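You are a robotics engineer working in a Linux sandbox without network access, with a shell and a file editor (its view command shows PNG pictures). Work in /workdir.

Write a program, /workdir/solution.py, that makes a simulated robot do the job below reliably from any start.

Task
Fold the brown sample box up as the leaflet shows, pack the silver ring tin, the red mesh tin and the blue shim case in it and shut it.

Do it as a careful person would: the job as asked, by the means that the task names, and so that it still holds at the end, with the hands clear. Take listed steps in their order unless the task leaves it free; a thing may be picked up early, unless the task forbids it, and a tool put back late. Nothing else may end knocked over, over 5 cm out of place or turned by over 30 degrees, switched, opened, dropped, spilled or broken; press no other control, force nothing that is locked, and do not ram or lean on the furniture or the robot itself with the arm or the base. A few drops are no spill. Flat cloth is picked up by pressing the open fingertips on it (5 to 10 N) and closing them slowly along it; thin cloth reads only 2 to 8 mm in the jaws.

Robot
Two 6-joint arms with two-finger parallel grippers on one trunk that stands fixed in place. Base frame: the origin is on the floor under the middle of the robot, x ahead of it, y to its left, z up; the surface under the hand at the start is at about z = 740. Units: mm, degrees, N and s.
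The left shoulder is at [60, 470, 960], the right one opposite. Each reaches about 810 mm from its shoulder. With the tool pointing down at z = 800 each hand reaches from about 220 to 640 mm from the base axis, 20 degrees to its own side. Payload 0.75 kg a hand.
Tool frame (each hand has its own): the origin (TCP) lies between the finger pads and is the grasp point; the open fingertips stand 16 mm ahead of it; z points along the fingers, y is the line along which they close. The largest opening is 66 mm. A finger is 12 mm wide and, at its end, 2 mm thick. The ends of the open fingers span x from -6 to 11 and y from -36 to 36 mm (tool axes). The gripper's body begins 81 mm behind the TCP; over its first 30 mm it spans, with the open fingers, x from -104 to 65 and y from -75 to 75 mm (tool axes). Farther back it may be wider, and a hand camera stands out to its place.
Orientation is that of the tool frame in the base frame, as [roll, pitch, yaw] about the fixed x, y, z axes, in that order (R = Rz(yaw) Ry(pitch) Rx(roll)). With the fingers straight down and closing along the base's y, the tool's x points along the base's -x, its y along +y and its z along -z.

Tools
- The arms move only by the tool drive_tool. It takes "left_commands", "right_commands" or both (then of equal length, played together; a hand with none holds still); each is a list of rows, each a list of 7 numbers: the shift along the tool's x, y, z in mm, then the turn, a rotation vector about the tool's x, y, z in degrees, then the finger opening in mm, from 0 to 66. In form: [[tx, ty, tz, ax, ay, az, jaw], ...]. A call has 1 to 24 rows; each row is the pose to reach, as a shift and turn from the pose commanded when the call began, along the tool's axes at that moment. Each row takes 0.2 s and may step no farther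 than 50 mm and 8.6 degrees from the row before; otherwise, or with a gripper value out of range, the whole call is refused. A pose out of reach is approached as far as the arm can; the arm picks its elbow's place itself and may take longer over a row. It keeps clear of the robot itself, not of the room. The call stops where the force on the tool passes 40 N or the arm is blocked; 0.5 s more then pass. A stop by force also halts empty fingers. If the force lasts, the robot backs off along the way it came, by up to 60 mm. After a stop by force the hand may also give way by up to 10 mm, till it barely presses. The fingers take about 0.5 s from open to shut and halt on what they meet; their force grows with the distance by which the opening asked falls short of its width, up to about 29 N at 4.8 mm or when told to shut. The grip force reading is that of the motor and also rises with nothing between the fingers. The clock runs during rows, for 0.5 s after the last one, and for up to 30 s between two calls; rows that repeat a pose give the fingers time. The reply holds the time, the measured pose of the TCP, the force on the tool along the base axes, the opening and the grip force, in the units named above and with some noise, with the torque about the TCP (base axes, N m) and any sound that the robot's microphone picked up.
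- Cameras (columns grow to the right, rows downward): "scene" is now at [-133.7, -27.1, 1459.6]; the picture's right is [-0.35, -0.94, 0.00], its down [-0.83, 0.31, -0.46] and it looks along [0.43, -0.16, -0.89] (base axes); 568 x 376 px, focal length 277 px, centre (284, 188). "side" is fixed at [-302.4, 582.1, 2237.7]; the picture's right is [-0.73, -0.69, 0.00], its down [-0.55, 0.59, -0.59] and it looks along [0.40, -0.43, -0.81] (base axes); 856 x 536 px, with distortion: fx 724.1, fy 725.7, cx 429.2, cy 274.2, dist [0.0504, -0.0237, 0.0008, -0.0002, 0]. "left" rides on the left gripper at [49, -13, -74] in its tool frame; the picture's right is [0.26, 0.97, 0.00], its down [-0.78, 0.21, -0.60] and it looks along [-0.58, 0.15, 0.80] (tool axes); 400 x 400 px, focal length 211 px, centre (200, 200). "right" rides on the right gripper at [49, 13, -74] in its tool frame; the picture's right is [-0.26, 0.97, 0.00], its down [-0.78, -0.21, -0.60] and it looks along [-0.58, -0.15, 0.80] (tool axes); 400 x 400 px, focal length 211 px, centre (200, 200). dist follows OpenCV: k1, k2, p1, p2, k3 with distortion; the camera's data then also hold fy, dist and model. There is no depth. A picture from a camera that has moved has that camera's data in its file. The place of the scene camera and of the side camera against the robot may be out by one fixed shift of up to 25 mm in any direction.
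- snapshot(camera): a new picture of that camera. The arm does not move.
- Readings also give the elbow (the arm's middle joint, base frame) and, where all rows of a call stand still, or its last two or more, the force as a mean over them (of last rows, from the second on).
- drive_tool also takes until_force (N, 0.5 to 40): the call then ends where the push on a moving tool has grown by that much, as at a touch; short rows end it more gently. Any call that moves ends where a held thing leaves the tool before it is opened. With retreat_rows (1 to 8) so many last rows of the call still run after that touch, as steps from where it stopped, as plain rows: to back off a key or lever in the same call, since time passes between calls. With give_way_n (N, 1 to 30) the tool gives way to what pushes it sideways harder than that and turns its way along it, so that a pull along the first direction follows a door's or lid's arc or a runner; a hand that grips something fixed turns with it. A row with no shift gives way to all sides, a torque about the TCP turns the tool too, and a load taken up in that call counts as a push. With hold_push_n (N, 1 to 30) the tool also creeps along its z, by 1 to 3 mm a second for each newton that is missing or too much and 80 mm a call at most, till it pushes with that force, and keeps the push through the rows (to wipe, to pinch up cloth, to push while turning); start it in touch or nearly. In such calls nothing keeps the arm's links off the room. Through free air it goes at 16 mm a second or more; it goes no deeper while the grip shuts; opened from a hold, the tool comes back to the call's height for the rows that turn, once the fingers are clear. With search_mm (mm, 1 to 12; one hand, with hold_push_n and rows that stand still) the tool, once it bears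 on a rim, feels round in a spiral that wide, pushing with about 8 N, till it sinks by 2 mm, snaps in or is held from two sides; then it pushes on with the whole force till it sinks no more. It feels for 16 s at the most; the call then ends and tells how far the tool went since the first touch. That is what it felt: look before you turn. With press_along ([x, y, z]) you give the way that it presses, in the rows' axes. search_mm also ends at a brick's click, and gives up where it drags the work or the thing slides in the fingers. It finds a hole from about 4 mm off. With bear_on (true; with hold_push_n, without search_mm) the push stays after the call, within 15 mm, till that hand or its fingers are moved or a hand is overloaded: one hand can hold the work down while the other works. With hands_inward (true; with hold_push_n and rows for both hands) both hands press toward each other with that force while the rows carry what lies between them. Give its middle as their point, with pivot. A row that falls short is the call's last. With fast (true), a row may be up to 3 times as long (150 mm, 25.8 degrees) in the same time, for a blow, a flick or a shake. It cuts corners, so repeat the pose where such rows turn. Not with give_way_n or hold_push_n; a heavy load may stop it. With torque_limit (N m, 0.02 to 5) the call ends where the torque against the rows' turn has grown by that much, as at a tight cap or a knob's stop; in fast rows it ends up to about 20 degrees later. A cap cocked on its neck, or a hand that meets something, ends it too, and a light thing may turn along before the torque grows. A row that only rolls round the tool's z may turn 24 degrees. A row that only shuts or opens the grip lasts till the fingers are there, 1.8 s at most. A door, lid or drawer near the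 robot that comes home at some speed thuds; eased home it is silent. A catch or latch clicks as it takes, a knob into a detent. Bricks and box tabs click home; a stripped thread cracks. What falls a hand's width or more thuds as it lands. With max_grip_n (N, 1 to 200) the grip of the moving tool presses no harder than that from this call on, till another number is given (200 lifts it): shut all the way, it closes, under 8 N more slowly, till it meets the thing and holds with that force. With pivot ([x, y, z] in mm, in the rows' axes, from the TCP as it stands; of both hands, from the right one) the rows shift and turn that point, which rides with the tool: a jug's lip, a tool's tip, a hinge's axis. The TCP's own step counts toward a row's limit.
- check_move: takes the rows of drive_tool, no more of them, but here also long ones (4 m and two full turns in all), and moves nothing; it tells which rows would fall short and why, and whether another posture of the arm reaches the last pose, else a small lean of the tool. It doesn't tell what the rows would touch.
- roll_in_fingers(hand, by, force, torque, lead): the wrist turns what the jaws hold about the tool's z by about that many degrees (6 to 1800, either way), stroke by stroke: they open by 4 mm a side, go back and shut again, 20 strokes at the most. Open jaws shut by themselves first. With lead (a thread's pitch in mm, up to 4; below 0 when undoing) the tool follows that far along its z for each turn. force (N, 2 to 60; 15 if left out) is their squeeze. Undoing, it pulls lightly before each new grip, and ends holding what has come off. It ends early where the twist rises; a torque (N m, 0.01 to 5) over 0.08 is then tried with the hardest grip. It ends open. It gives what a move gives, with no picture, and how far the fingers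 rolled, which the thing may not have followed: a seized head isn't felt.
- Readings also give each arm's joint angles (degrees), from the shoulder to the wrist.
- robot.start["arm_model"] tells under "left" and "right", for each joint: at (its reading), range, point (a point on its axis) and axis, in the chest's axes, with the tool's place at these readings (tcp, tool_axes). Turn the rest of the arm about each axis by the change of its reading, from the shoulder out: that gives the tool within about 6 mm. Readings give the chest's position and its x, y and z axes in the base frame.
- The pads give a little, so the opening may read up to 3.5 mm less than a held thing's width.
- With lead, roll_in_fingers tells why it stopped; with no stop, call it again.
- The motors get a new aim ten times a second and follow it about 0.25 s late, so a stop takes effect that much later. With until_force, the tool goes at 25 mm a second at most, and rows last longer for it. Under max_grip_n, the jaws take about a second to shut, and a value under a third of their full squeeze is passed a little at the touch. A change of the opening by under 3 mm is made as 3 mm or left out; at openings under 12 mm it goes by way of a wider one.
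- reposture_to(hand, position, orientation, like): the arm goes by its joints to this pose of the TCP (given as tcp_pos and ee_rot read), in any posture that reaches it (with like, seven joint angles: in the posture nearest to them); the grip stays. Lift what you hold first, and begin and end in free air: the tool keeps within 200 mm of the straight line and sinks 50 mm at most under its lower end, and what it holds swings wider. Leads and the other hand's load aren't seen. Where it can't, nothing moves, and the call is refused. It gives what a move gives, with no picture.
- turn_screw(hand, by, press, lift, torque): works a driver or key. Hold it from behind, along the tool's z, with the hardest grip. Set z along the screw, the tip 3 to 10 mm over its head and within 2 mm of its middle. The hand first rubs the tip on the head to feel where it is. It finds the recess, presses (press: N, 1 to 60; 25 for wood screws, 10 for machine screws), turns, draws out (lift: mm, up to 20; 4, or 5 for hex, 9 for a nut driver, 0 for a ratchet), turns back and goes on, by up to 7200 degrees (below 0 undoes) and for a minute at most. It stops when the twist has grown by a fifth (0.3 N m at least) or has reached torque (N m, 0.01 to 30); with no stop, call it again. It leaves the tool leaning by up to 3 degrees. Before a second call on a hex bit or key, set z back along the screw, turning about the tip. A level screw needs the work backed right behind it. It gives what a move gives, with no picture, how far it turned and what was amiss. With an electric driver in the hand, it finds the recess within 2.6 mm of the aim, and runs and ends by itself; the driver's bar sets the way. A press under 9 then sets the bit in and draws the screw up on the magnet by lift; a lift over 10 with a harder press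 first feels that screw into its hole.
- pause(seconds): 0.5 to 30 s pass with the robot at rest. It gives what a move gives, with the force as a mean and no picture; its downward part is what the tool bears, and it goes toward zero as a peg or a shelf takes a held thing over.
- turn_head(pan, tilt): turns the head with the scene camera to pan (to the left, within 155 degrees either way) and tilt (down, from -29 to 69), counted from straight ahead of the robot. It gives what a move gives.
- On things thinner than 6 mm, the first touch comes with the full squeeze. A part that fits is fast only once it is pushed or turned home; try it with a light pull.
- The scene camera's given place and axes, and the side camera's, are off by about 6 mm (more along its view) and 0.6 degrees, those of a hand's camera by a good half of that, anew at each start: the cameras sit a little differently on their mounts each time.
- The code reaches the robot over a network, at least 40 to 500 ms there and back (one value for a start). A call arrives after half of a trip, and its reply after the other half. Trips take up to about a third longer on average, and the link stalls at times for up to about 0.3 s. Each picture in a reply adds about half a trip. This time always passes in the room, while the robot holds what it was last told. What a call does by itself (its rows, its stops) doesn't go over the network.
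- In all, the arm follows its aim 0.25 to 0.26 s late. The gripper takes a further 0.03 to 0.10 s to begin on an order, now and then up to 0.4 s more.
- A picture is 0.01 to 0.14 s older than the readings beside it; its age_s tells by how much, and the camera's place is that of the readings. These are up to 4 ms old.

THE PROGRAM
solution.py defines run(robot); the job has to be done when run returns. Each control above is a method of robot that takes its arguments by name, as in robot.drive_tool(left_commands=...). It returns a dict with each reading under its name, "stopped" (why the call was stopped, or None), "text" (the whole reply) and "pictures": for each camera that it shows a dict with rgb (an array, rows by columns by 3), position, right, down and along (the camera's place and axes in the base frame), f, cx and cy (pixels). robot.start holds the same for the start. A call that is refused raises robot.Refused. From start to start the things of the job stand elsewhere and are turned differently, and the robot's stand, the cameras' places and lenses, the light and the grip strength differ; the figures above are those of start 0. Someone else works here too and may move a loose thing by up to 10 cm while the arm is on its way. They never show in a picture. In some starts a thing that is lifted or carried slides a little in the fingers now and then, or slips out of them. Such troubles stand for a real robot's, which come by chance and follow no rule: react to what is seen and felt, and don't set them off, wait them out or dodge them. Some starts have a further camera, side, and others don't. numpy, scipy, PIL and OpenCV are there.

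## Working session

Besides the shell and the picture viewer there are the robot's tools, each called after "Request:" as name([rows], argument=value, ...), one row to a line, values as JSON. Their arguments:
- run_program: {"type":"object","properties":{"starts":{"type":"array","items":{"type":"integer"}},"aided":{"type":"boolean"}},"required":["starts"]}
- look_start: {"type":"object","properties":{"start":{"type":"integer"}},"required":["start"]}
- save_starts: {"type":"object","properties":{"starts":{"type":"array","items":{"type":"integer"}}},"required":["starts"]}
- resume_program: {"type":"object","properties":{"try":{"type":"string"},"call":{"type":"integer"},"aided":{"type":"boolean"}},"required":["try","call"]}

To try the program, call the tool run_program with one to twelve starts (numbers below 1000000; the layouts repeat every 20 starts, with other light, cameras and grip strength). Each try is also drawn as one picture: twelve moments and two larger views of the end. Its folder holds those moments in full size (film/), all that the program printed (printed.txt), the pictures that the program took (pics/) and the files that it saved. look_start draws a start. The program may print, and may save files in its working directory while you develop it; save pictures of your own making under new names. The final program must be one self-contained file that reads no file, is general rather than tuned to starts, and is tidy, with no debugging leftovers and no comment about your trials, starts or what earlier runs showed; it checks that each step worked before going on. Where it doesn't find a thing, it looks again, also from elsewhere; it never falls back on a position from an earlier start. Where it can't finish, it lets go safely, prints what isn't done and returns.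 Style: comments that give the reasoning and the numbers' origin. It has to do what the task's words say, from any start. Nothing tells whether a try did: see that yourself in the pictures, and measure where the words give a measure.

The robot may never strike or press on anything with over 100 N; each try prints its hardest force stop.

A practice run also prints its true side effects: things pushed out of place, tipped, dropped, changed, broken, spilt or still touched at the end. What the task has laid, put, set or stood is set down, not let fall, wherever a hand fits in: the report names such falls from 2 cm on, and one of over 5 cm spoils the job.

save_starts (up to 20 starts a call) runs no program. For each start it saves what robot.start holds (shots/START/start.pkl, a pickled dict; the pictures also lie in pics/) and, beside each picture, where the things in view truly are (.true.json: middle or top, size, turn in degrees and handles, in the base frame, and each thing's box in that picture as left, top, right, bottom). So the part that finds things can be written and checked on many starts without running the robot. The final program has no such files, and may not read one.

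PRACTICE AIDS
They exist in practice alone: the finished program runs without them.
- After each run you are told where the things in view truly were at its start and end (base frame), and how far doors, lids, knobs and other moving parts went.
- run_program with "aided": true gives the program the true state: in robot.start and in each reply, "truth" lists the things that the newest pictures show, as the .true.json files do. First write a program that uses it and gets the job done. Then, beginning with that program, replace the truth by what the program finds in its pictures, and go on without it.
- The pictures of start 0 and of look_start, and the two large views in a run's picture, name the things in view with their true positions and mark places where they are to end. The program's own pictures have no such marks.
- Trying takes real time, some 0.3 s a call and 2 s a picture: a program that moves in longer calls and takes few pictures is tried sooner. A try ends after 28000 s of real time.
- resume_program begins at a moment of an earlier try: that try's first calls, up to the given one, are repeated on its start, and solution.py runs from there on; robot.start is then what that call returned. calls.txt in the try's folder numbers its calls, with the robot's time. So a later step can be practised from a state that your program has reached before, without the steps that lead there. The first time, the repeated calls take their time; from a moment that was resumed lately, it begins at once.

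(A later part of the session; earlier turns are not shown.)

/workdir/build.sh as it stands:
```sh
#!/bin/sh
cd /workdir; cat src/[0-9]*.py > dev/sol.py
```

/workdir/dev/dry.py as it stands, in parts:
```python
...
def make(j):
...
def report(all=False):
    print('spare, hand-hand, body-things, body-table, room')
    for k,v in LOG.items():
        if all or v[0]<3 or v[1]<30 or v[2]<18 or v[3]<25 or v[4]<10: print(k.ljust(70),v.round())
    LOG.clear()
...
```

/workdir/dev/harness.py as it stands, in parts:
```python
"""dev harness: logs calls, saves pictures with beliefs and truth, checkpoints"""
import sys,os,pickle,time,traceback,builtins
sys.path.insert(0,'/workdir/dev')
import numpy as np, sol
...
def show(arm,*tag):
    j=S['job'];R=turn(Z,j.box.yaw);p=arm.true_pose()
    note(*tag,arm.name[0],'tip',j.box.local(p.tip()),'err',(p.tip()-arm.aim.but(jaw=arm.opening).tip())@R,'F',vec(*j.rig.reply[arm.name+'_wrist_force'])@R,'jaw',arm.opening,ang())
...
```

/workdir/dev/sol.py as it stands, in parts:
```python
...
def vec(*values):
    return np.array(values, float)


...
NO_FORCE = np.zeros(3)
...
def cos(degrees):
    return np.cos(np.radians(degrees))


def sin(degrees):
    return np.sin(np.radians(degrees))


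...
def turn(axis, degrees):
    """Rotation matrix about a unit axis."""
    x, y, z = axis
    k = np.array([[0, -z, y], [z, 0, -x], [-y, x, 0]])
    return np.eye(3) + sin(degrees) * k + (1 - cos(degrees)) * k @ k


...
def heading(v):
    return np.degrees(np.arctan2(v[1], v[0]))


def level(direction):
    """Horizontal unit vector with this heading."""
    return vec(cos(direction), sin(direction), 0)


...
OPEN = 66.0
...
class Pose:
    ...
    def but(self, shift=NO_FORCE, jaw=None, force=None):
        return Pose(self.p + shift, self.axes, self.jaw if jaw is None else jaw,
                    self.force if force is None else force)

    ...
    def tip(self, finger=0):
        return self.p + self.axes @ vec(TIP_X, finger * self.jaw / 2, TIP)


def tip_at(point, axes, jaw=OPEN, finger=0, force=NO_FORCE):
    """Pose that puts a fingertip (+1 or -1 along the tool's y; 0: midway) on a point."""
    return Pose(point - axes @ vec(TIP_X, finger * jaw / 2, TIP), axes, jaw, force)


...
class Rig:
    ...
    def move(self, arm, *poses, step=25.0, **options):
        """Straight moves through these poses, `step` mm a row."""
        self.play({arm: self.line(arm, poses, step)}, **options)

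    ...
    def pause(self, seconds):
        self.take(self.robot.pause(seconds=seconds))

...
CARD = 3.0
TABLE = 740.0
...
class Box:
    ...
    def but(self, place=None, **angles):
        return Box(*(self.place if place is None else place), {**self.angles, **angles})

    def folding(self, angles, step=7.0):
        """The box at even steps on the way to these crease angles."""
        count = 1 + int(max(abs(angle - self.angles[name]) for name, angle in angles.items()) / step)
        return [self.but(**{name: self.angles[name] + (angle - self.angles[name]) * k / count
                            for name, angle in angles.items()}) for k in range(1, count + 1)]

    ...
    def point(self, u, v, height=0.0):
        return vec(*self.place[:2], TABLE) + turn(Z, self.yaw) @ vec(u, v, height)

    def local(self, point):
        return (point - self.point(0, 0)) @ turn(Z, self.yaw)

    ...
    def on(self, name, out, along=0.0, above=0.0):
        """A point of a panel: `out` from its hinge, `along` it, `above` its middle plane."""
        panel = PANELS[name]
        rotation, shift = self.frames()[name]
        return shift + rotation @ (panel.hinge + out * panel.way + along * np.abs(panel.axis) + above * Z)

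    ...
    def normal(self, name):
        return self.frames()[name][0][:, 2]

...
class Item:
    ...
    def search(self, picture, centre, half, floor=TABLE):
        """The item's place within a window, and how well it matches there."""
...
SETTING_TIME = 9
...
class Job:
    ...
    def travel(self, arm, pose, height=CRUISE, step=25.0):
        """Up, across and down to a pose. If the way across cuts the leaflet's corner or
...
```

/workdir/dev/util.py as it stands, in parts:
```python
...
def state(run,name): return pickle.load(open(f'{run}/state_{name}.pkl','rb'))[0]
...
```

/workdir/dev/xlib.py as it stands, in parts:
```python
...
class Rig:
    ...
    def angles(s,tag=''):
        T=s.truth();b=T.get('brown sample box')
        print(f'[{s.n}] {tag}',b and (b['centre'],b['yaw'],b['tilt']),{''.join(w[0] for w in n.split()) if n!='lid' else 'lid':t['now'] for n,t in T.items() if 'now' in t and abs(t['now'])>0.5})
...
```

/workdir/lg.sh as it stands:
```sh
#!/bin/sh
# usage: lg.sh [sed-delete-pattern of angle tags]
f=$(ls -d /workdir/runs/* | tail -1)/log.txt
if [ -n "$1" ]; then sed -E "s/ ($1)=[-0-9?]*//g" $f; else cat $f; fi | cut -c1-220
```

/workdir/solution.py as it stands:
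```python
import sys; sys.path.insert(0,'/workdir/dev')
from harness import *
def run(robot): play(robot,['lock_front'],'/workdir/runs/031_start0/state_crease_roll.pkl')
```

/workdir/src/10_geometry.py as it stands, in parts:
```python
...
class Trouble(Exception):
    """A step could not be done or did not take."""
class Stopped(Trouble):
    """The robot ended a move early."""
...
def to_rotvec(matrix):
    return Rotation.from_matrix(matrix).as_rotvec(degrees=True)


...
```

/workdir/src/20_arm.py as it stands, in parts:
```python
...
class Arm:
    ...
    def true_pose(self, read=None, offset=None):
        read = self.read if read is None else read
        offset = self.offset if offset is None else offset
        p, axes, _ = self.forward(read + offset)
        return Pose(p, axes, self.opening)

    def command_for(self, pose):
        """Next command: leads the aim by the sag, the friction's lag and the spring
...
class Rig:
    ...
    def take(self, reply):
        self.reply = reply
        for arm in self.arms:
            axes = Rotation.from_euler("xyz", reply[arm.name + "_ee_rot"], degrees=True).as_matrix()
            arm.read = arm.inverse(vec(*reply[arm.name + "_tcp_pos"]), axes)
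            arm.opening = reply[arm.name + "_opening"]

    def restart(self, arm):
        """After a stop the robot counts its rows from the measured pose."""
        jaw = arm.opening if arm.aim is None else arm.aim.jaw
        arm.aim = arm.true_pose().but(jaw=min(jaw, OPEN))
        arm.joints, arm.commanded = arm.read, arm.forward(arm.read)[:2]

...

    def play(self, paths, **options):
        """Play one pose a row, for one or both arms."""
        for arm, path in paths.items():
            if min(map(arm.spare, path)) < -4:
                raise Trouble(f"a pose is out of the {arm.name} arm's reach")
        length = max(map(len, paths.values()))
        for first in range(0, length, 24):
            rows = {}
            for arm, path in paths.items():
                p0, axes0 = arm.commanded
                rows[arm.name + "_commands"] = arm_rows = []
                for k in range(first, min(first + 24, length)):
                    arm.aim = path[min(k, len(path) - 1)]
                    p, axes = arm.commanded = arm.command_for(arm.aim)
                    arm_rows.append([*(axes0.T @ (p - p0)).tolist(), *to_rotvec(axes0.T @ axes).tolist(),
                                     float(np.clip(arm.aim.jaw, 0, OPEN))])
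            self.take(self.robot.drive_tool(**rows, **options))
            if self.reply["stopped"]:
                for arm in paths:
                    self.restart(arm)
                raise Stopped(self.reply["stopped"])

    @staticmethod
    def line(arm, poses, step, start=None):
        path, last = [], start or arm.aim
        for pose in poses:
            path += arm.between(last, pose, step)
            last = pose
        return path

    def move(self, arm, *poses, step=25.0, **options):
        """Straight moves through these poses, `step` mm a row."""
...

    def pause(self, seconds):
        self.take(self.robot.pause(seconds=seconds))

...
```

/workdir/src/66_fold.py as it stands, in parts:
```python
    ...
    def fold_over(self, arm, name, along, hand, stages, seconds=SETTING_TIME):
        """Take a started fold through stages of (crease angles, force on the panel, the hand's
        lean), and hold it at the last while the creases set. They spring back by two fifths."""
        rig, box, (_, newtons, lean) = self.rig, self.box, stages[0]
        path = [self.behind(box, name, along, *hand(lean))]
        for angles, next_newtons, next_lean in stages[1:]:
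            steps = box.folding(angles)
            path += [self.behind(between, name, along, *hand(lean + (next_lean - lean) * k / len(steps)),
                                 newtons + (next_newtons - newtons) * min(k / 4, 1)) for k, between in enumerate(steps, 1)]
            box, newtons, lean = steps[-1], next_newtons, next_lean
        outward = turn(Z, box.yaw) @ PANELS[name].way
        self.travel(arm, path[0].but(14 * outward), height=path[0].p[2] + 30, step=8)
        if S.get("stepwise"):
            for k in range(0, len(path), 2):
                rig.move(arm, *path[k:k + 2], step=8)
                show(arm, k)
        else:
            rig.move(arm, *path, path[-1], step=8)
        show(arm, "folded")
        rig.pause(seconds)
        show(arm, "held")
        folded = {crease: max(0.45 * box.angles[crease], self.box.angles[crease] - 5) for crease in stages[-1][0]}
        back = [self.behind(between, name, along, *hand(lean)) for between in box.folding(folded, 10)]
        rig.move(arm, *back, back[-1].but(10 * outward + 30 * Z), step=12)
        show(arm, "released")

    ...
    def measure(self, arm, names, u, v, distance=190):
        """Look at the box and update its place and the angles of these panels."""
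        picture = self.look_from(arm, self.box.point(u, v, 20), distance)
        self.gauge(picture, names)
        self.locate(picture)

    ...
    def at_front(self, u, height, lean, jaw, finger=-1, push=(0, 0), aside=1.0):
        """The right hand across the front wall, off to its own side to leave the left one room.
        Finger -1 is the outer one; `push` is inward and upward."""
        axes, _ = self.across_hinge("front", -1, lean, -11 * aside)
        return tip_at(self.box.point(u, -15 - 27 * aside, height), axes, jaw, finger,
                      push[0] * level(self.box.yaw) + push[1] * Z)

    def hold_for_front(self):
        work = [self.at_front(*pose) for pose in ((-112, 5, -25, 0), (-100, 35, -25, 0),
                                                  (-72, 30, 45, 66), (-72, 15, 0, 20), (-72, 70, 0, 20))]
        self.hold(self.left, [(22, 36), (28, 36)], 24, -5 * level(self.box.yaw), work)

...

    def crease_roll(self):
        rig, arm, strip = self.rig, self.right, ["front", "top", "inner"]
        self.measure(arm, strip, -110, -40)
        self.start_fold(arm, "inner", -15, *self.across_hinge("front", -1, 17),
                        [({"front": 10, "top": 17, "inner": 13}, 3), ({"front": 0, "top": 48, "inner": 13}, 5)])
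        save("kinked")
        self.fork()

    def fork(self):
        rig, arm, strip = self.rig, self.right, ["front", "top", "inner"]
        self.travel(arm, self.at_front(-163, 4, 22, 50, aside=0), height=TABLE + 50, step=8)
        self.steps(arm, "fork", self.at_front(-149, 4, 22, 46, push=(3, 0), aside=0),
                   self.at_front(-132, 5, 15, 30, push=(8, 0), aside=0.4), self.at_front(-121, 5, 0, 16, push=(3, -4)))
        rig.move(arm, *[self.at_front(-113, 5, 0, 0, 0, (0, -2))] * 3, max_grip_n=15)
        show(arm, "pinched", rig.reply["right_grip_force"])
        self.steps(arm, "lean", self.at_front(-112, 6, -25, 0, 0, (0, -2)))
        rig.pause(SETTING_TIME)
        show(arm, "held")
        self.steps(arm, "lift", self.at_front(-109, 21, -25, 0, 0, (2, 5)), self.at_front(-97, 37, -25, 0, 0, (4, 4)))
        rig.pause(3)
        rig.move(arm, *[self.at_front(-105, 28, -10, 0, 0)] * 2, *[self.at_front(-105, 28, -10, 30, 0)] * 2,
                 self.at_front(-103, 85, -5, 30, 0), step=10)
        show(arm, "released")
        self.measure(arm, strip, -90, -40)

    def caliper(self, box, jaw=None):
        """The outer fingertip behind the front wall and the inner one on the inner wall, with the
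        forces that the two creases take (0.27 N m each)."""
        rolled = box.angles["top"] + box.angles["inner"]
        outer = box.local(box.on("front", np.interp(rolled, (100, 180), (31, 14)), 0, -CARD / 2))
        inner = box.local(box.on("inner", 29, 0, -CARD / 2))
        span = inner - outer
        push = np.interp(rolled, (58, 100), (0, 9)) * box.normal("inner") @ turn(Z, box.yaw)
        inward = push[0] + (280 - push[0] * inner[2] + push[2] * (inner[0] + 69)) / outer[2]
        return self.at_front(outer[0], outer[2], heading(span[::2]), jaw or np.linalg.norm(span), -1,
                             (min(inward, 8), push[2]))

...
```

```bash
cd /workdir && python3 - <<'E'
s=open('src/66_fold.py').read()
s=s[:s.index("    def caliper(")]+'''    def raise_front(self):
        """Push the front wall upright with the outer finger; the open inner one clears the roll."""
        rig, arm = self.rig, self.right

        def behind_front(box, newtons):
            angle = max(box.angles["front"], 55)
            u, _, height = box.local(box.on("front", 43, 0, -CARD / 2)) - 11 * vec(-cos(angle), 0, sin(angle))
            return self.at_front(u, max(height, 5), 20, OPEN, -1, (newtons * sin(angle), newtons * cos(angle)))
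        boxes = [self.box] + self.box.folding({"front": 92})
        path = [behind_front(box, min(3 * k, 8)) for k, box in enumerate(boxes)]
        self.travel(arm, path[0].but(-14 * level(self.box.yaw)), height=TABLE + 110, step=10)
        self.steps(arm, "up", *path, step=8)
        rig.pause(SETTING_TIME)
        show(arm, "up")
        back = [behind_front(box, 0) for box in boxes[-1].folding({"front": 45}, 10)]
        rig.move(arm, *back, back[-1].but(-10 * level(self.box.yaw)), back[-1].but(70 * Z), step=12)
        self.measure(arm, ["front", "top", "inner"], -90, -40)

    def caliper(self, box, gap, newtons):
        """The inner fingertip pushing on the inner wall, the outer one `gap` behind the front wall,
        whose crease takes 0.28 N m."""
        rolled = box.angles["top"] + box.angles["inner"]
        outer = box.local(box.on("front", np.interp(rolled, (100, 180), (31, 14)), 0, -CARD / 2))
        inner = box.local(box.on("inner", 29, 0, -CARD / 2))
        lean = min(heading((inner - outer)[::2]), 24)
        outermost = min(outer[0], box.local(box.on("top", 0, 0, -CARD / 2))[0])
        push = newtons * box.normal("inner") @ turn(Z, box.yaw)
        if gap <= 0:
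            push[0] = min(push[0] + (280 - push[0] * inner[2] + push[2] * (inner[0] + 69)) / outer[2], 8)
        return self.at_front(inner[0], inner[2], lean, (inner[0] - outermost) / cos(lean) + gap, 1, push[::2])

    def lock_front(self):
        rig, arm, box = self.rig, self.right, self.box
        path = [self.caliper(box, 12, 0)]
        for (front, top, inner), gap, newtons in (((78, 76, 10), 8, 6), ((90, 76, 10), 0, 7), ((90, 88, 14), 0, 9),
                                                  ((90, 90, 90), 0, 9)):
            steps = box.folding({"front": front, "top": top, "inner": inner})
            path += [self.caliper(between, gap, newtons) for between in steps]
            box = steps[-1]
        self.travel(arm, path[0].but(-12 * self.box.normal("inner")), height=TABLE + 110, step=10)
        for k in range(0, len(path), 2):
            rig.move(arm, *path[k:k + 2], step=8, max_grip_n=200)
            show(arm, "roll", round(arm.aim.jaw), rig.reply["right_grip_force"])
        rig.move(arm, *[arm.aim.but(jaw=0)] * 4)
        show(arm, "pinched", rig.reply["right_grip_force"])
        free = arm.aim.but(jaw=26, force=NO_FORCE)
        rig.move(arm, *[free] * 3, free.but(60 * Z), step=10)
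        self.measure(arm, ["front", "top", "inner"], -70, -50)
'''
s=s.replace('''        return tip_at(self.box.point(u, -15 - 27 * aside, height), axes, jaw, finger,
                      push[0] * level(self.box.yaw) + push[1] * Z)''','''        return tip_at(self.box.point(u, -15 - 27 * aside, height), axes, jaw, finger,
                      push[0] * level(self.box.yaw) + push[1] * Z)''')
s=s.replace("(-72, 30, 45, 66)","(-72, 30, 20, 66)")
open('src/66_fold.py','w').write(s)
E
./build.sh; cat > dev/t10.py <<'E'
from dry import *
j=state('runs/031_start0','crease_roll');make(j)
j.gauge=lambda p,n:j.box.angles.update(front=55)
j.rig.reply={'right_grip_force':0}
j.raise_front();report(True);j.lock_front();report(True)
E
python3 dev/t10.py; sed -i "s/\['lock_front'\]/['raise_front','lock_front']/" solution.py
```

```text
spare, hand-hand, body-things, body-table, room
travel r                                                               [12. 56. 35. 77. 30.]
steps r                                                                [13. 58. 31. 77. 30.]
 r                                                                     [15. 58. 41. 90. 30.]
measure>look_from>travel r                                             [ 29.  55. 116. 173.  30.]
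spare, hand-hand, body-things, body-table, room
travel r                                                               [ 14.  56.  91. 119.  30.]
 r                                                                     [14. 33. 25. 89. 30.]
measure>look_from>travel r                                             [ 33.  52. 103. 170.  30.]
```

Request:
resume_program(try="runs/031_start0", call=283, aided=true)

```text
start 0: the program ran to its end; ended at 919 s after 32 calls; force stops 0; side effects: sample box is still touched; picture: runs/032_start0/film.png
truly, at the start (base frame, mm): brown sample box middle [336.0, -141.0, 741.0], turned -76.0 degrees; silver ring tin middle [269.0, 116.0, 749.0], turned -93.0 degrees; brown sample box inside top [338.0, -141.0, 743.0], turned -76.0 degrees; red mesh tin middle [301.0, -361.0, 749.0], turned -104.0 degrees; blue shim case middle [430.0, 79.0, 749.0], turned -66.0 degrees; brown sample box left back ear middle [398.0, -10.0, 741.0], turned to 0.0 degrees (shut 90.0, open 0.0); brown sample box left side middle [310.0, -31.0, 741.0], turned to 0.0 degrees (shut 90.0, open 0.0); brown sample box left lid wing middle [486.0, 1.0, 741.0], turned to 0.0 degrees (shut 90.0, open 0.0); brown sample box left front ear middle [220.0, -53.0, 741.0], turned to -0.0 degrees (shut 90.0, open 0.0); brown sample box back wall middle [425.0, -120.0, 741.0], turned to -0.0 degrees (shut 90.0, open 0.0); brown sample box right side middle [363.0, -251.0, 741.0], turned to 0.0 degrees (shut 90.0, open 0.0); brown sample box right back ear middle [450.0, -230.0, 741.0], turned to 0.0 degrees (shut 90.0, open 0.0); brown sample box lid middle [508.0, -100.0, 741.0], turned to -0.0 degrees (shut 90.0, open 0.0); brown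 sample box right front ear middle [272.0, -273.0, 741.0], turned to -0.0 degrees (shut 90.0, open 0.0); brown sample box front wall middle [248.0, -162.0, 741.0], turned to -0.0 degrees (shut 90.0, open 0.0); brown sample box wall top middle [224.0, -168.0, 741.0], turned to -0.0 degrees (shut 90.0, open 0.0)
truly, at the end (base frame, mm): brown sample box middle [442.0, -42.0, 741.0], turned -74.0 degrees; silver ring tin middle [255.0, 152.0, 749.0], turned -48.0 degrees; brown sample box inside top [443.0, -42.0, 743.0], turned -74.0 degrees; red mesh tin middle [301.0, -361.0, 749.0], turned -104.0 degrees; blue shim case middle [345.0, 144.0, 749.0], turned -91.0 degrees; brown sample box left back ear middle [488.0, 44.0, 766.0], turned to 84.2 degrees (shut 90.0, open 0.0); brown sample box left side middle [416.0, 49.0, 763.0], turned to 82.7 degrees (shut 90.0, open 0.0); brown sample box back wall middle [529.0, -18.0, 742.0], turned to 0.0 degrees (shut 90.0, open 0.0); brown sample box left front ear middle [359.0, 5.0, 766.0], turned to 88.3 degrees (shut 90.0, open 0.0); brown sample box right front ear middle [394.0, -127.0, 767.0], turned to 83.2 degrees (shut 90.0, open 0.0); brown sample box inner wall middle [340.0, -70.0, 779.0], turned to 3.5 degrees (shut 90.0, open 0.0); brown sample box front wall middle [355.0, -66.0, 747.0], turned to 13.6 degrees (shut 90.0, open 0.0); brown sample box right back ear middle [526.0, -92.0, 767.0], turned to 84.1 degrees (shut 90.0, open 0.0); brown sample box wall top middle [335.0, -72.0, 755.0], turned to 84.2 degrees (shut 90.0, open 0.0); brown sample box right side middle [467.0, -134.0, 763.0], turned to 80.0 degrees (shut 90.0, open 0.0); brown sample box lid middle [611.0, 5.0, 742.0], turned to -0.0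 degrees (shut 90.0, open 0.0)
truly, parts that move: brown sample box left back ear turns from 90 (shut) to 0 (open) degrees: 0 at the start, 0 to 84.3 on the way, 84.2 at the end; brown sample box left side turns from 90 (shut) to 0 (open) degrees: 0 at the start, 0 to 85.6 on the way, 82.7 at the end; brown sample box left lid wing turns from 90 (shut) to 0 (open) degrees: 0 at the start, 0 to 0 on the way, 0 at the end; brown sample box left front ear turns from 90 (shut) to 0 (open) degrees: -0 at the start, -0 to 111.7 on the way, 88.3 at the end; brown sample box back wall turns from 90 (shut) to 0 (open) degrees: -0 at the start, -0 to -0 on the way, 0 at the end; brown sample box right side turns from 90 (shut) to 0 (open) degrees: 0 at the start, 0 to 85.3 on the way, 80 at the end; brown sample box right back ear turns from 90 (shut) to 0 (open) degrees: 0 at the start, 0 to 84.3 on the way, 84.1 at the end; brown sample box lid turns from 90 (shut) to 0 (open) degrees: -0 at the start, -0.1 to -0 on the way, -0 at the end
```

```bash
cd /workdir && ./lg.sh 'lbe|rbe'
```

```text
[286] up 0 r tip [-53.9 -42.6  41. ] err [16.3  1.5 18.4] F [0.5 0.8 5.3] jaw 65.4 T[443, -41, 741] 16 t0 front=3 inner=11 lfe=88 ls=86 rfe=88 rs=85 top=133
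[287] up 3 r tip [-52.5 -42.7  41.5] err [13.8  1.4 12.4] F [-3.3  0.4 -2.5] jaw 65.7 T[443, -41, 741] 16 t0 front=8 inner=11 lfe=90 ls=85 rfe=90 rs=85 top=132
[288] up 6 r tip [-38.1 -42.9  54.2] err [17.9  1.2 15.1] F [-4.4  0.4 -2. ] jaw 65.7 T[443, -41, 741] 16 t0 front=20 inner=9 lfe=98 ls=85 rfe=98 rs=84 top=126
[289] up 9 r tip [-26.6 -48.3  56.8] err [19.2 -4.2 13.2] F [-8.3 -3.1  1.6] jaw 65.7 T[443, -41, 741] 16 t0 front=15 inner=4 lfe=88 ls=85 rfe=83 rs=84 top=72
[290] up 12 r tip [-20.8 -49.4  54.9] err [17.6 -5.2 10.3] F [-7.9 -3.1  1.8] jaw 65.7 T[443, -41, 741] 16 t0 front=15 inner=4 lfe=88 ls=85 rfe=83 rs=84 top=72
[291] up r tip [-19.3 -49.3  55.4] err [19.1 -5.2 10.8] F [-6.2 -1.5  1.5] jaw 65.7 T[443, -42, 741] 16 t0 front=15 inner=4 lfe=88 ls=85 rfe=83 rs=84 top=72
[295] locate [-2.2 -1.2 -0.4] [446.9 -40.7  16. ] 0.96 135 T[442, -42, 741] 15 t0 front=9 inner=3 lfe=88 ls=85 rfe=67 rs=85 top=64
[295] === saved raise_front call 295 t 877.5 T[442, -42, 741] 15 t0 front=9 inner=3 lfe=88 ls=85 rfe=67 rs=85 top=64
[298] roll 4 0.1 r tip [-108.   -43.5   52.7] err [ 9.2 -1.6  4.9] F [-1.8  0.5 -6.3] jaw 4.9 T[442, -42, 741] 15 t0 front=21 inner=4 lfe=88 ls=85 rfe=67 rs=84 top=80
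[299] roll 16 0.0 r tip [-100.8  -43.2   58.1] err [ 7.1 -1.8  3.3] F [-3.4 -1.5 -3.4] jaw 15.8 T[442, -42, 741] 15 t0 front=23 inner=5 lfe=88 ls=85 rfe=68 rs=83 top=89
[300] roll 27 0.4 r tip [-91.6 -44.   58. ] err [ 5.  -3.1  0.3] F [-8.1 -3.2  2.1] jaw 26.6 T[442, -42, 741] 15 t0 front=15 inner=4 lfe=88 ls=85 rfe=68 rs=83 top=86
[301] roll 36 0.1 r tip [-82.6 -44.   54.2] err [ 1.5 -3.4 -1.9] F [-8.4 -3.2  2. ] jaw 36.7 T[442, -42, 741] 15 t0 front=15 inner=5 lfe=88 ls=85 rfe=68 rs=83 top=94
[302] roll 43 0.2 r tip [-73.1 -44.4  47.6] err [-1.7 -4.  -3.2] F [-6.7 -4.1  2.7] jaw 42.7 T[442, -42, 741] 15 t0 front=13 inner=7 lfe=88 ls=85 rfe=69 rs=83 top=110
[303] roll 38 1.1 r tip [-64.9 -43.5  37.2] err [-8.5 -3.  -8.2] F [-9.8 -4.   4.2] jaw 39.1 T[442, -42, 741] 15 t0 front=16 inner=8 lfe=97 ls=85 rfe=97 rs=83 top=132
[304] roll 39 0.0 r tip [-64.4 -42.8  28.3] err [-12.5  -2.  -10.5] F [-7.5 -2.9  4.4] jaw 38.6 T[442, -42, 741] 15 t0 front=9 inner=9 lfe=97 ls=84 rfe=96 rs=83 top=142
[305] roll 37 0.9 r tip [-63.8 -42.4  23.5] err [-11.3  -1.  -10.1] F [-10.8  -3.2   4.9] jaw 36.1 T[442, -42, 741] 15 t0 front=9 inner=9 lfe=99 ls=84 rfe=99 rs=83 top=145
[306] roll 33 1.1 r tip [-59.2 -41.6  22.9] err [-5.3  0.2 -5.9] F [-10.9  -3.6   4.3] jaw 33.5 T[442, -42, 741] 15 t0 front=9 inner=9 lfe=104 ls=84 rfe=103 rs=83 top=147
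[307] roll 29 1.1 r tip [-52.3 -43.   23. ] err [ 3.8 -0.9 -1.4] F [-10.7  -2.5   5.4] jaw 29.3 T[442, -42, 741] 16 t0 front=12 inner=9 lfe=112 ls=84 rfe=111 rs=82 top=148
[308] roll 23 0.4 r tip [-40.8 -51.   21.8] err [18.  -8.8  1.2] F [-9.2 -4.   3.1] jaw 23.4 T[442, -42, 741] 16 t0 front=14 inner=4 lfe=89 ls=83 rfe=116 rs=79 top=88
[309] roll 17 0.1 r tip [-43.1 -50.1  21.2] err [19.1 -7.9  3.5] F [-6.4 -2.5  1.7] jaw 16.5 T[442, -42, 741] 16 t0 front=14 inner=4 lfe=88 ls=83 rfe=118 rs=79 top=86
[310] roll 10 1.4 r tip [-46.1 -47.4  21.1] err [19.5 -5.4  5.6] F [ 9.2  4.8 -4.4] jaw 7.7 T[442, -42, 741] 16 t0 front=14 inner=4 lfe=88 ls=83 rfe=115 rs=78 top=86
[311] pinched 28.8 r tip [-51.5 -44.1  20.7] err [14.1 -2.1  5.2] F [2.  3.3 1.2] jaw 4.8 T[442, -42, 741] 16 t0 front=14 inner=4 lfe=88 ls=83 rfe=108 rs=80 top=86
[315] locate [-0.8 -0.4 -0. ] [446.1 -41.1  16. ] 0.97 185 T[442, -42, 741] 16 t0 front=14 inner=4 lfe=88 ls=83 rfe=83 rs=80 top=84
[315] === saved lock_front call 315 t 918.9 T[442, -42, 741] 16 t0 front=14 inner=4 lfe=88 ls=83 rfe=83 rs=80 top=84
```

```bash
cd /workdir && python3 - <<'E'
s=open('src/66_fold.py').read()
s=s.replace('''        self.travel(arm, path[0].but(-14 * level(self.box.yaw)), height=TABLE + 110, step=10)
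''','''        overhang = max(0, (path[0].tip(-1) - self.box.on("inner", 43)) @ level(self.box.yaw))
        self.travel(arm, path[0].but(-(overhang + 15) * level(self.box.yaw)), height=TABLE + 110, step=10)
''')
open('src/66_fold.py','w').write(s)
E
./build.sh; python3 dev/t10.py | head -5
```

```text
spare, hand-hand, body-things, body-table, room
travel r                                                               [11. 56. 39. 77. 30.]
steps r                                                                [12. 58. 31. 77. 30.]
 r                                                                     [15. 58. 41. 90. 30.]
measure>look_from>travel r                                             [ 29.  55. 116. 173.  30.]
```

Request:
resume_program(try="runs/031_start0", call=283, aided=true)

```text
start 0: the program ran to its end; ended at 900 s after 23 calls; force stops 1, the hardest at 40 N; side effects: sample box is still touched; sample box front is still touched; sample box inner is still touched; picture: runs/033_start0/film.png
truly, at the start (base frame, mm): brown sample box middle [336.0, -141.0, 741.0], turned -76.0 degrees; silver ring tin middle [269.0, 116.0, 749.0], turned -93.0 degrees; brown sample box inside top [338.0, -141.0, 743.0], turned -76.0 degrees; red mesh tin middle [301.0, -361.0, 749.0], turned -104.0 degrees; blue shim case middle [430.0, 79.0, 749.0], turned -66.0 degrees; brown sample box left back ear middle [398.0, -10.0, 741.0], turned to 0.0 degrees (shut 90.0, open 0.0); brown sample box left side middle [310.0, -31.0, 741.0], turned to 0.0 degrees (shut 90.0, open 0.0); brown sample box left lid wing middle [486.0, 1.0, 741.0], turned to 0.0 degrees (shut 90.0, open 0.0); brown sample box left front ear middle [220.0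, -53.0, 741.0], turned to -0.0 degrees (shut 90.0, open 0.0); brown sample box back wall middle [425.0, -120.0, 741.0], turned to -0.0 degrees (shut 90.0, open 0.0); brown sample box right side middle [363.0, -251.0, 741.0], turned to 0.0 degrees (shut 90.0, open 0.0); brown sample box right back ear middle [450.0, -230.0, 741.0], turned to 0.0 degrees (shut 90.0, open 0.0); brown sample box lid middle [508.0, -100.0, 741.0], turned to -0.0 degrees (shut 90.0, open 0.0); brown sample box right front ear middle [272.0, -273.0, 741.0], turned to -0.0 degrees (shut 90.0, open 0.0); brown sample box front wall middle [248.0, -162.0, 741.0], turned to -0.0 degrees (shut 90.0, open 0.0); brown sample box wall top middle [224.0, -168.0, 741.0], turned to -0.0 degrees (shut 90.0, open 0.0)
truly, at the end (base frame, mm): brown sample box middle [448.0, -39.0, 741.0], turned -72.0 degrees; silver ring tin middle [255.0, 152.0, 749.0], turned -48.0 degrees; brown sample box inside top [449.0, -38.0, 743.0], turned -72.0 degrees; red mesh tin middle [301.0, -361.0, 749.0], turned -104.0 degrees; blue shim case middle [345.0, 144.0, 749.0], turned -91.0 degrees; brown sample box right front ear middle [407.0, -120.0, 764.0], turned to 93.8 degrees (shut 90.0, open 0.0); brown sample box left back ear middle [492.0, 46.0, 763.0], turned to 84.2 degrees (shut 90.0, open 0.0); brown sample box left side middle [419.0, 49.0, 763.0], turned to 88.7 degrees (shut 90.0, open 0.0); brown sample box wall top middle [386.0, -59.0, 785.0], turned to 85.5 degrees (shut 90.0, open 0.0); brown sample box inner wall middle [407.0, -52.0, 775.0], turned to 31.8 degrees (shut 90.0, open 0.0); brown sample box front wall middle [382.0, -60.0, 763.0], turned to 90.7 degrees (shut 90.0, open 0.0);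 brown sample box right side middle [476.0, -127.0, 763.0], turned to 88.7 degrees (shut 90.0, open 0.0); brown sample box back wall middle [534.0, -11.0, 742.0], turned to 0.0 degrees (shut 90.0, open 0.0); brown sample box left front ear middle [367.0, 3.0, 764.0], turned to 94.2 degrees (shut 90.0, open 0.0); brown sample box right back ear middle [533.0, -83.0, 763.0], turned to 84.1 degrees (shut 90.0, open 0.0); brown sample box lid middle [615.0, 15.0, 741.0], turned to -0.0 degrees (shut 90.0, open 0.0)
truly, parts that move: brown sample box left back ear turns from 90 (shut) to 0 (open) degrees: 0 at the start, 0 to 84.2 on the way, 84.2 at the end; brown sample box left side turns from 90 (shut) to 0 (open) degrees: 0 at the start, 0 to 92 on the way, 88.7 at the end; brown sample box left lid wing turns from 90 (shut) to 0 (open) degrees: 0 at the start, 0 to 0 on the way, 0 at the end; brown sample box left front ear turns from 90 (shut) to 0 (open) degrees: -0 at the start, -0 to 120.2 on the way, 94.2 at the end; brown sample box back wall turns from 90 (shut) to 0 (open) degrees: -0 at the start, -0 to -0 on the way, 0 at the end; brown sample box right side turns from 90 (shut) to 0 (open) degrees: 0 at the start, 0 to 91.3 on the way, 88.7 at the end; brown sample box right back ear turns from 90 (shut) to 0 (open) degrees: 0 at the start, 0 to 84.1 on the way, 84.1 at the end; brown sample box lid turns from 90 (shut) to 0 (open) degrees: -0 at the start, -0 to -0 on the way, -0 at the end
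```

```bash
cd /workdir && ./lg.sh 'lbe|rbe'
```

```text
[286] up 0 r tip [-78.8 -42.9  20.2] err [-0.7  1.3 -0.1] F [-7.2 -3.4  3.6] jaw 65.7 T[444, -41, 741] 16 t0 front=21 inner=4 lfe=88 ls=86 rfe=83 rs=85 top=54
[287] up 3 r tip [-68.2 -41.4  26.6] err [0.8 2.8 1.8] F [-3.2  0.2 -4.3] jaw 65.9 T[444, -41, 741] 16 t0 front=39 inner=4 lfe=88 ls=86 rfe=83 rs=85 top=54
[288] up 6 r tip [-52.5 -41.8  39.5] err [10.7  2.4  6.6] F [-4.1  0.  -7.9] jaw 65.9 T[444, -41, 741] 16 t0 front=68 inner=4 lfe=88 ls=86 rfe=86 rs=84 top=54
[289] up 9 r tip [-42.8 -42.2  47.5] err [9.9 2.  6.5] F [-8.7 -2.4 -3.8] jaw 65.9 T[444, -41, 741] 16 t0 front=88 inner=4 lfe=89 ls=86 rfe=91 rs=84 top=54
[290] up 12 r tip [-39.5 -42.   48.5] err [2.6 2.2 4.2] F [-20.7  -6.6   5.9] jaw 65.9 T[444, -41, 741] 16 t0 front=91 inner=4 lfe=106 ls=85 rfe=100 rs=84 top=52
[291] up 15 r tip [-37.6 -42.2  48.6] err [0.8 1.9 3.9] F [-23.6  -8.3   8. ] jaw 65.9 T[445, -40, 741] 16 t0 front=92 inner=4 lfe=117 ls=85 rfe=108 rs=84 top=52
[292] up r tip [-34.9 -42.7  48.4] err [3.5 1.5 3.8] F [-17.5  -5.6   6.3] jaw 65.9 T[446, -40, 741] 17 t0 front=94 inner=4 lfe=120 ls=81 rfe=127 rs=82 top=52
[296] locate [1.1 1.2 1.2] [450.1 -38.3  17.6] 0.96 163 T[446, -40, 741] 17 t0 front=54 inner=4 lfe=88 ls=81 rfe=83 rs=82 top=52
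[296] === saved raise_front call 296 t 878.6 T[446, -40, 741] 17 t0 front=54 inner=4 lfe=88 ls=81 rfe=83 rs=82 top=52
[299] roll 29 0.0 r tip [-80.4 -43.7  65.2] err [ 5.4 -2.8  1.6] F [-4.9 -2.3  2.6] jaw 29.5 T[446, -40, 741] 17 t0 front=66 inner=4 lfe=88 ls=81 rfe=84 rs=82 top=60
[300] roll 42 0.6 r tip [-70.3 -44.2  52. ] err [ 1.2 -3.8 -1.7] F [-7.1 -3.1  4.1] jaw 41.6 T[446, -40, 741] 17 t0 front=71 inner=7 lfe=88 ls=81 rfe=86 rs=82 top=79
[301] roll 38 2.2 r tip [-57.4 -44.2  42.4] err [-0.9 -3.7 -3. ] F [-7.2 -3.2  8.2] jaw 39.6 T[446, -40, 741] 17 t0 front=84 inner=10 lfe=106 ls=86 rfe=104 rs=86 top=82
[302] roll 39 1.2 r tip [-55.3 -44.9  35.9] err [-3.4 -4.1 -2.9] F [-5.3 -2.6  9.1] jaw 39.3 T[446, -40, 741] 17 t0 front=88 inner=11 lfe=108 ls=92 rfe=104 rs=91 top=91
[303] roll 37 0.3 r tip [-54.2 -45.2  38.1] err [-1.7 -3.8  4.5] F [-13.4  -7.3  18.8] jaw 36.3 T[446, -40, 741] 17 t0 front=88 inner=14 lfe=107 ls=92 rfe=92 rs=89 top=89
[304] roll 33 7.2 r tip [-53.5 -45.2  38. ] err [ 0.4 -3.4  9.2] F [-19.9  -9.5  22.2] jaw 35.8 T[446, -40, 741] 17 t0 front=89 inner=20 lfe=106 ls=92 rfe=91 rs=89 top=86
[305] roll 29 15.8 r tip [-52.8 -45.   36.9] err [ 3.2 -2.9 12.5] F [-25.9 -12.1  25.3] jaw 34.9 T[446, -40, 741] 17 t0 front=90 inner=33 lfe=106 ls=92 rfe=91 rs=88 top=79
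[306]   !! drive_tool ['stopped in row 2 (right hand): the force on the tool passed its limit at 40 N (the readings are from after the stop); the commanded pose is now the me']
[306]  last):
  File "/workdir/dev/harness.py", line 55, in play
    else: eval('j.'+st+('' if '(' in st else '()'),{**vars(sol),'j':j});save(''.join(c for c in st if c.isalnum() or c=='_'))
          ~~~~^^^^^^^^^^^^^^^^^^^^^^^^^^^^^^^^^^^^^^^^^^^^^^^^^^^^^^^^^
  File "<string>", line 1, in <module>
  File "/workdir/dev/sol.py", line 1464, in lock_front
    rig.move(arm, *path[k:k + 2], step=8, max_grip_n=200)
    ~~~~~~~~^^^^^^^^^^^^^^^^^^^^^^^^^^^^^^^^^^^^^^^^^^^^^
  File "/workdir/dev/sol.py", line 333, in move
    self.play({arm: self.line(arm, poses, step)}, **options)
    ~~~~~~~~~^^^^^^^^^^^^^^^^^^^^^^^^^^^^^^^^^^^^^^^^^^^^^^^
  File "/workdir/dev/sol.py", line 321, in play
    raise Stopped(self.reply["stopped"])
sol.Stopped: stopped in row 2 (right hand): the force on the tool passed its limit at 40 N (the readings are from after the stop); the commanded pose is now the measured one

[306] T[448, -39, 741] 18 t0 front=91 inner=32 lfe=94 ls=89 rfe=94 rs=89 top=86
```

```bash
cd /workdir && python3 - <<'E'
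s=open('src/20_arm.py').read()
s=s.replace('''    def pause(self, seconds):''','''    def home_in(self, arm, tolerance=1.5):
        """Against a springy load: lead the joints by what they fall short of their aim."""
        for _ in range(2):
            if np.linalg.norm(arm.true_pose().tip() - arm.aim.but(jaw=arm.opening).tip()) < tolerance:
                return
            arm.trim = arm.trim + np.clip(0.8 * (arm.joints - arm.read), -1, 1) * (1, 1, 1, 0.4, 1, 0)
            self.play({arm: [arm.aim] * 2})

    def pause(self, seconds):''')
open('src/20_arm.py','w').write(s)
s=open('src/66_fold.py').read()
s=s.replace('''self.box.folding({"front": 92})
        path = [behind_front(box, min(3 * k, 8))''','''self.box.folding({"front": 85})
        path = [behind_front(box, min(3 * k, 4.5))''')
s=s.replace('''        self.steps(arm, "up", *path, step=8)
''','''        rig.move(arm, *path, path[-1], step=8)
        show(arm, "up")
''')
i=s.index("    def caliper(")
s=s[:i]+'''    def caliper(self, box, gap, newtons):
        """The inner fingertip pushing on the inner wall, the outer one `gap` behind the front wall,
        whose crease takes 0.2 N m."""
        rolled = box.angles["top"] + box.angles["inner"]
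        outer = box.local(box.on("front", np.interp(rolled, (100, 180), (31, 14)), 0, -CARD / 2))
        inner = box.local(box.on("inner", np.interp(rolled, (100, 180), (32, 29)), 0, -CARD / 2))
        lean = min(heading((inner - outer)[::2]), 27)
        outermost = min(outer[0], box.local(box.on("top", 0, 0, -CARD / 2))[0])
        push = newtons * box.normal("inner") @ turn(Z, box.yaw)
        if gap <= 0:
            push[0] = min(push[0] + (200 - push[0] * inner[2] + push[2] * (inner[0] + 69)) / outer[2], 4)
        return self.at_front(inner[0], inner[2], lean, (inner[0] - outermost) / cos(lean) + gap, 1, push[::2])

    def lock_front(self):
        rig, arm, box = self.rig, self.right, self.box
        self.travel(arm, self.caliper(box, 12, 0).but(-12 * box.normal("inner")), height=TABLE + 110, step=10)
        for (front, top, inner), gap, newtons in (((70, 78, 10), 8, 3.5), ((90, 67, 8), 0, 2.5), ((90, 88, 14), 0, 6),
                                                  ((90, 90, 90), 0, 8)):
            steps = box.folding({"front": front, "top": top, "inner": inner})
            self.steps(arm, "roll", *[self.caliper(between, gap, newtons) for between in steps], step=8, max_grip_n=200)
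            box = steps[-1]
            if inner < 12:
                rig.home_in(arm)
                show(arm, "homed")
        rig.move(arm, *[arm.aim.but(jaw=0)] * 4)
        show(arm, "pinched", rig.reply["right_grip_force"])
        free = arm.aim.but(jaw=26, force=NO_FORCE)
        rig.move(arm, *[free] * 3, free.but(60 * Z), step=10)
        self.measure(arm, ["front", "top", "inner"], -70, -50)
'''
open('src/66_fold.py','w').write(s)
E
./build.sh; python3 dev/t10.py
```

```text
spare, hand-hand, body-things, body-table, room
travel r                                                               [11. 56. 39. 77. 30.]
 r                                                                     [12. 59. 31. 77. 30.]
measure>look_from>travel r                                             [ 29.  55. 116. 173.  30.]
spare, hand-hand, body-things, body-table, room
travel r                                                               [ 11.  56.  94. 115.  30.]
steps r                                                                [10. 31. 25. 87. 30.]
 r                                                                     [27. 46. 25. 90. 30.]
measure>look_from>travel r                                             [ 33.  52. 103. 170.  30.]
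```

Request:
resume_program(try="runs/031_start0", call=283, aided=true)

```text
start 0: the program ran to its end; ended at 903 s after 23 calls; force stops 0; side effects: sample box is still touched; sample box front is still touched; sample box inner is still touched; picture: runs/034_start0/film.png
truly, at the start (base frame, mm): brown sample box middle [336.0, -141.0, 741.0], turned -76.0 degrees; silver ring tin middle [269.0, 116.0, 749.0], turned -93.0 degrees; brown sample box inside top [338.0, -141.0, 743.0], turned -76.0 degrees; red mesh tin middle [301.0, -361.0, 749.0], turned -104.0 degrees; blue shim case middle [430.0, 79.0, 749.0], turned -66.0 degrees; brown sample box left back ear middle [398.0, -10.0, 741.0], turned to 0.0 degrees (shut 90.0, open 0.0); brown sample box left side middle [310.0, -31.0, 741.0], turned to 0.0 degrees (shut 90.0, open 0.0); brown sample box left lid wing middle [486.0, 1.0, 741.0], turned to 0.0 degrees (shut 90.0, open 0.0); brown sample box left front ear middle [220.0, -53.0, 741.0], turned to -0.0 degrees (shut 90.0, open 0.0); brown sample box back wall middle [425.0, -120.0, 741.0], turned to -0.0 degrees (shut 90.0, open 0.0); brown sample box right side middle [363.0, -251.0, 741.0], turned to 0.0 degrees (shut 90.0, open 0.0); brown sample box right back ear middle [450.0, -230.0, 741.0], turned to 0.0 degrees (shut 90.0, open 0.0); brown sample box lid middle [508.0, -100.0, 741.0], turned to -0.0 degrees (shut 90.0, open 0.0); brown sample box right front ear middle [272.0, -273.0, 741.0], turned to -0.0 degrees (shut 90.0, open 0.0); brown sample box front wall middle [248.0, -162.0, 741.0], turned to -0.0 degrees (shut 90.0, open 0.0); brown sample box wall top middle [224.0, -168.0, 741.0],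 turned to -0.0 degrees (shut 90.0, open 0.0)
truly, at the end (base frame, mm): brown sample box middle [443.0, -41.0, 741.0], turned -74.0 degrees; silver ring tin middle [255.0, 152.0, 749.0], turned -48.0 degrees; brown sample box inside top [445.0, -41.0, 743.0], turned -74.0 degrees; red mesh tin middle [301.0, -361.0, 749.0], turned -104.0 degrees; blue shim case middle [345.0, 144.0, 749.0], turned -91.0 degrees; brown sample box right front ear middle [398.0, -121.0, 763.0], turned to 90.1 degrees (shut 90.0, open 0.0); brown sample box wall top middle [381.0, -59.0, 784.0], turned to 97.0 degrees (shut 90.0, open 0.0); brown sample box inner wall middle [396.0, -55.0, 767.0], turned to 45.7 degrees (shut 90.0, open 0.0); brown sample box left back ear middle [490.0, 42.0, 763.0], turned to 84.2 degrees (shut 90.0, open 0.0); brown sample box left side middle [418.0, 47.0, 763.0], turned to 90.2 degrees (shut 90.0, open 0.0); brown sample box front wall middle [377.0, -60.0, 763.0], turned to 90.6 degrees (shut 90.0, open 0.0); brown sample box right side middle [469.0, -129.0, 763.0], turned to 90.2 degrees (shut 90.0, open 0.0); brown sample box back wall middle [531.0, -16.0, 742.0], turned to 0.0 degrees (shut 90.0, open 0.0); brown sample box left front ear middle [363.0, 2.0, 763.0], turned to 90.8 degrees (shut 90.0, open 0.0); brown sample box right back ear middle [527.0, -87.0, 763.0], turned to 84.1 degrees (shut 90.0, open 0.0); brown sample box lid middle [613.0, 8.0, 742.0], turned to -0.0 degrees (shut 90.0, open 0.0)
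truly, parts that move: brown sample box left back ear turns from 90 (shut) to 0 (open) degrees: 0 at the start, 0 to 84.2 on the way, 84.2 at the end; brown sample box left side turns from 90 (shut) to 0 (open) degrees: 0 at the start, 0 to 90.2 on the way, 90.2 at the end; brown sample box left lid wing turns from 90 (shut) to 0 (open) degrees: 0 at the start, 0 to 0 on the way, 0 at the end; brown sample box left front ear turns from 90 (shut) to 0 (open) degrees: -0 at the start, -0 to 97.1 on the way, 90.8 at the end; brown sample box back wall turns from 90 (shut) to 0 (open) degrees: -0 at the start, -0 to -0 on the way, 0 at the end; brown sample box right side turns from 90 (shut) to 0 (open) degrees: 0 at the start, 0 to 90.2 on the way, 90.2 at the end; brown sample box right back ear turns from 90 (shut) to 0 (open) degrees: 0 at the start, 0 to 84.1 on the way, 84.1 at the end; brown sample box lid turns from 90 (shut) to 0 (open) degrees: -0 at the start, -0 to -0 on the way, -0 at the end
```

```bash
cd /workdir && ./lg.sh 'lbe|rbe'
```

```text
[286] up r tip [-42.3 -41.5  44.9] err [0.  2.6 0.6] F [-12.3  -3.7   1.4] jaw 65.9 T[444, -41, 741] 16 t0 front=87 inner=4 lfe=89 ls=86 rfe=91 rs=84 top=54
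[287] up r tip [-40.5 -42.   45.2] err [1.8 2.2 0.9] F [-9.1 -1.6 -0.6] jaw 65.9 T[444, -41, 741] 16 t0 front=90 inner=4 lfe=93 ls=86 rfe=95 rs=84 top=53
[291] locate [-0.6 -0.3  0.1] [448.5 -39.8  16.4] 0.97 160 T[444, -41, 741] 16 t0 front=52 inner=4 lfe=88 ls=86 rfe=83 rs=84 top=53
[291] === saved raise_front call 291 t 874.2 T[444, -41, 741] 16 t0 front=52 inner=4 lfe=88 ls=86 rfe=83 rs=84 top=53
[294] roll 0 r tip [-87.2 -41.6  65.9] err [ 1.  -0.8  1. ] F [-7.  -2.8  3.4] jaw 29.5 T[443, -41, 741] 16 t0 front=60 inner=4 lfe=88 ls=86 rfe=84 rs=83 top=60
[295] roll 3 r tip [-75.4 -41.5  55.2] err [ 0.4 -1.4  0.4] F [-6.5 -3.4  3. ] jaw 43.1 T[443, -41, 741] 16 t0 front=67 inner=6 lfe=88 ls=86 rfe=85 rs=83 top=75
[296] roll 6 r tip [-70.3 -41.8  48.3] err [-0.1 -1.9  0.1] F [-6.6 -3.6  4.6] jaw 48.2 T[443, -41, 741] 16 t0 front=70 inner=8 lfe=88 ls=86 rfe=87 rs=83 top=82
[298] homed r tip [-68.7 -41.5  47.7] err [ 1.6 -1.6 -0.5] F [-4.1 -3.9  4.3] jaw 48.2 T[443, -41, 741] 16 t0 front=72 inner=8 lfe=88 ls=86 rfe=89 rs=83 top=82
[299] roll 0 r tip [-55.9 -40.3  50.4] err [ 0.3 -0.1  1.5] F [-10.2  -4.5   3.7] jaw 41.4 T[443, -41, 741] 16 t0 front=87 inner=7 lfe=92 ls=86 rfe=94 rs=84 top=69
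[300] roll 3 r tip [-53.1 -39.4  48.5] err [-1.7  0.8  1.2] F [-10.3  -3.8   5.3] jaw 41.4 T[443, -41, 741] 16 t0 front=91 inner=7 lfe=96 ls=86 rfe=100 rs=84 top=68
[302] homed r tip [-52.6 -39.   46.8] err [-1.2  1.1 -0.5] F [-12.7  -5.    5.5] jaw 41.9 T[443, -41, 741] 16 t0 front=91 inner=8 lfe=97 ls=86 rfe=100 rs=84 top=69
[303] roll 0 r tip [-56.2 -40.3  37.1] err [-5.5 -0.1 -4.5] F [-4.5 -0.9  4.4] jaw 42.6 T[443, -41, 741] 16 t0 front=83 inner=11 lfe=89 ls=89 rfe=89 rs=89 top=90
[304] roll 3 r tip [-55.7 -41.4  35.1] err [-5.1 -0.1 -0.8] F [-9.1 -3.7  8.1] jaw 39.3 T[443, -41, 741] 16 t0 front=84 inner=18 lfe=90 ls=90 rfe=89 rs=90 top=93
[305] roll 0 r tip [-56.3 -41.8  26.1] err [-3.3  0.  -2.1] F [-7.7 -3.1  5.6] jaw 35.6 T[443, -41, 741] 16 t0 front=88 inner=32 lfe=90 ls=90 rfe=90 rs=90 top=97
[306]   !! drive_tool ['stopped in row 3 (right hand): the held thing left the tool; the commanded pose is now the measured one']
[306] s.py", line 55, in play
    else: eval('j.'+st+('' if '(' in st else '()'),{**vars(sol),'j':j});save(''.join(c for c in st if c.isalnum() or c=='_'))
          ~~~~^^^^^^^^^^^^^^^^^^^^^^^^^^^^^^^^^^^^^^^^^^^^^^^^^^^^^^^^^
  File "<string>", line 1, in <module>
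  File "/workdir/dev/sol.py", line 1469, in lock_front
    self.steps(arm, "roll", *[self.caliper(between, gap, newtons) for between in steps], step=8, max_grip_n=200)
    ~~~~~~~~~~^^^^^^^^^^^^^^^^^^^^^^^^^^^^^^^^^^^^^^^^^^^^^^^^^^^^^^^^^^^^^^^^^^^^^^^^^^^^^^^^^^^^^^^^^^^^^^^^^^
  File "/workdir/dev/sol.py", line 1402, in steps
    self.rig.play({arm: path[k:k + 3]}, **options)
    ~~~~~~~~~~~~~^^^^^^^^^^^^^^^^^^^^^^^^^^^^^^^^^
  File "/workdir/dev/sol.py", line 321, in play
    raise Stopped(self.reply["stopped"])
sol.Stopped: stopped in row 3 (right hand): the held thing left the tool; the commanded pose is now the measured one

[306] T[443, -41, 741] 16 t0 front=91 inner=46 lfe=91 ls=90 rfe=90 rs=90 top=97
```

```bash
cd /workdir && python3 - <<'E'
s=open('src/20_arm.py').read()
i,k=s.index("    def play(self"),s.index("    @staticmethod\n    def line(")
s=s[:i]+'''    def play(self, paths, carrying=False, **options):
        """Play one pose a row, for one or both arms. The robot also stops when card that it
        took to be held slides between the fingers; unless `carrying`, the move then goes on."""
        for arm, path in paths.items():
            if min(map(arm.spare, path)) < -4:
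                raise Trouble(f"a pose is out of the {arm.name} arm's reach")
        first, length = 0, max(map(len, paths.values()))
        while first < length:
            rows = {}
            for arm, path in paths.items():
                p0, axes0 = arm.commanded
                rows[arm.name + "_commands"] = arm_rows = []
                for k in range(first, min(first + 24, length)):
                    arm.aim = path[min(k, len(path) - 1)]
                    p, axes = arm.commanded = arm.command_for(arm.aim)
                    arm_rows.append([*(axes0.T @ (p - p0)).tolist(), *to_rotvec(axes0.T @ axes).tolist(),
                                     float(np.clip(arm.aim.jaw, 0, OPEN))])
            self.take(self.robot.drive_tool(**rows, **options))
            stopped, done = self.reply["stopped"], 24
            if stopped:
                for arm in paths:
                    self.restart(arm)
                slid = re.search(r"row (\\d+).*left the tool", stopped)
                if carrying or not slid:
                    raise Stopped(stopped)
                done = max(min(int(slid[1]), length - first - 1), 0)
            first += done

'''+s[k:]
open('src/20_arm.py','w').write(s)
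s=open('src/10_geometry.py').read()
s=s.replace("import sys\n","import re\nimport sys\n")
open('src/10_geometry.py','w').write(s)
E
./build.sh; cat > solution.py <<'E'
import sys; sys.path.insert(0,'/workdir/dev')
from harness import *
def run(robot): play(robot,['lock_front'],'/workdir/runs/034_start0/state_raise_front.pkl')
E
```

```text
(no output)
```

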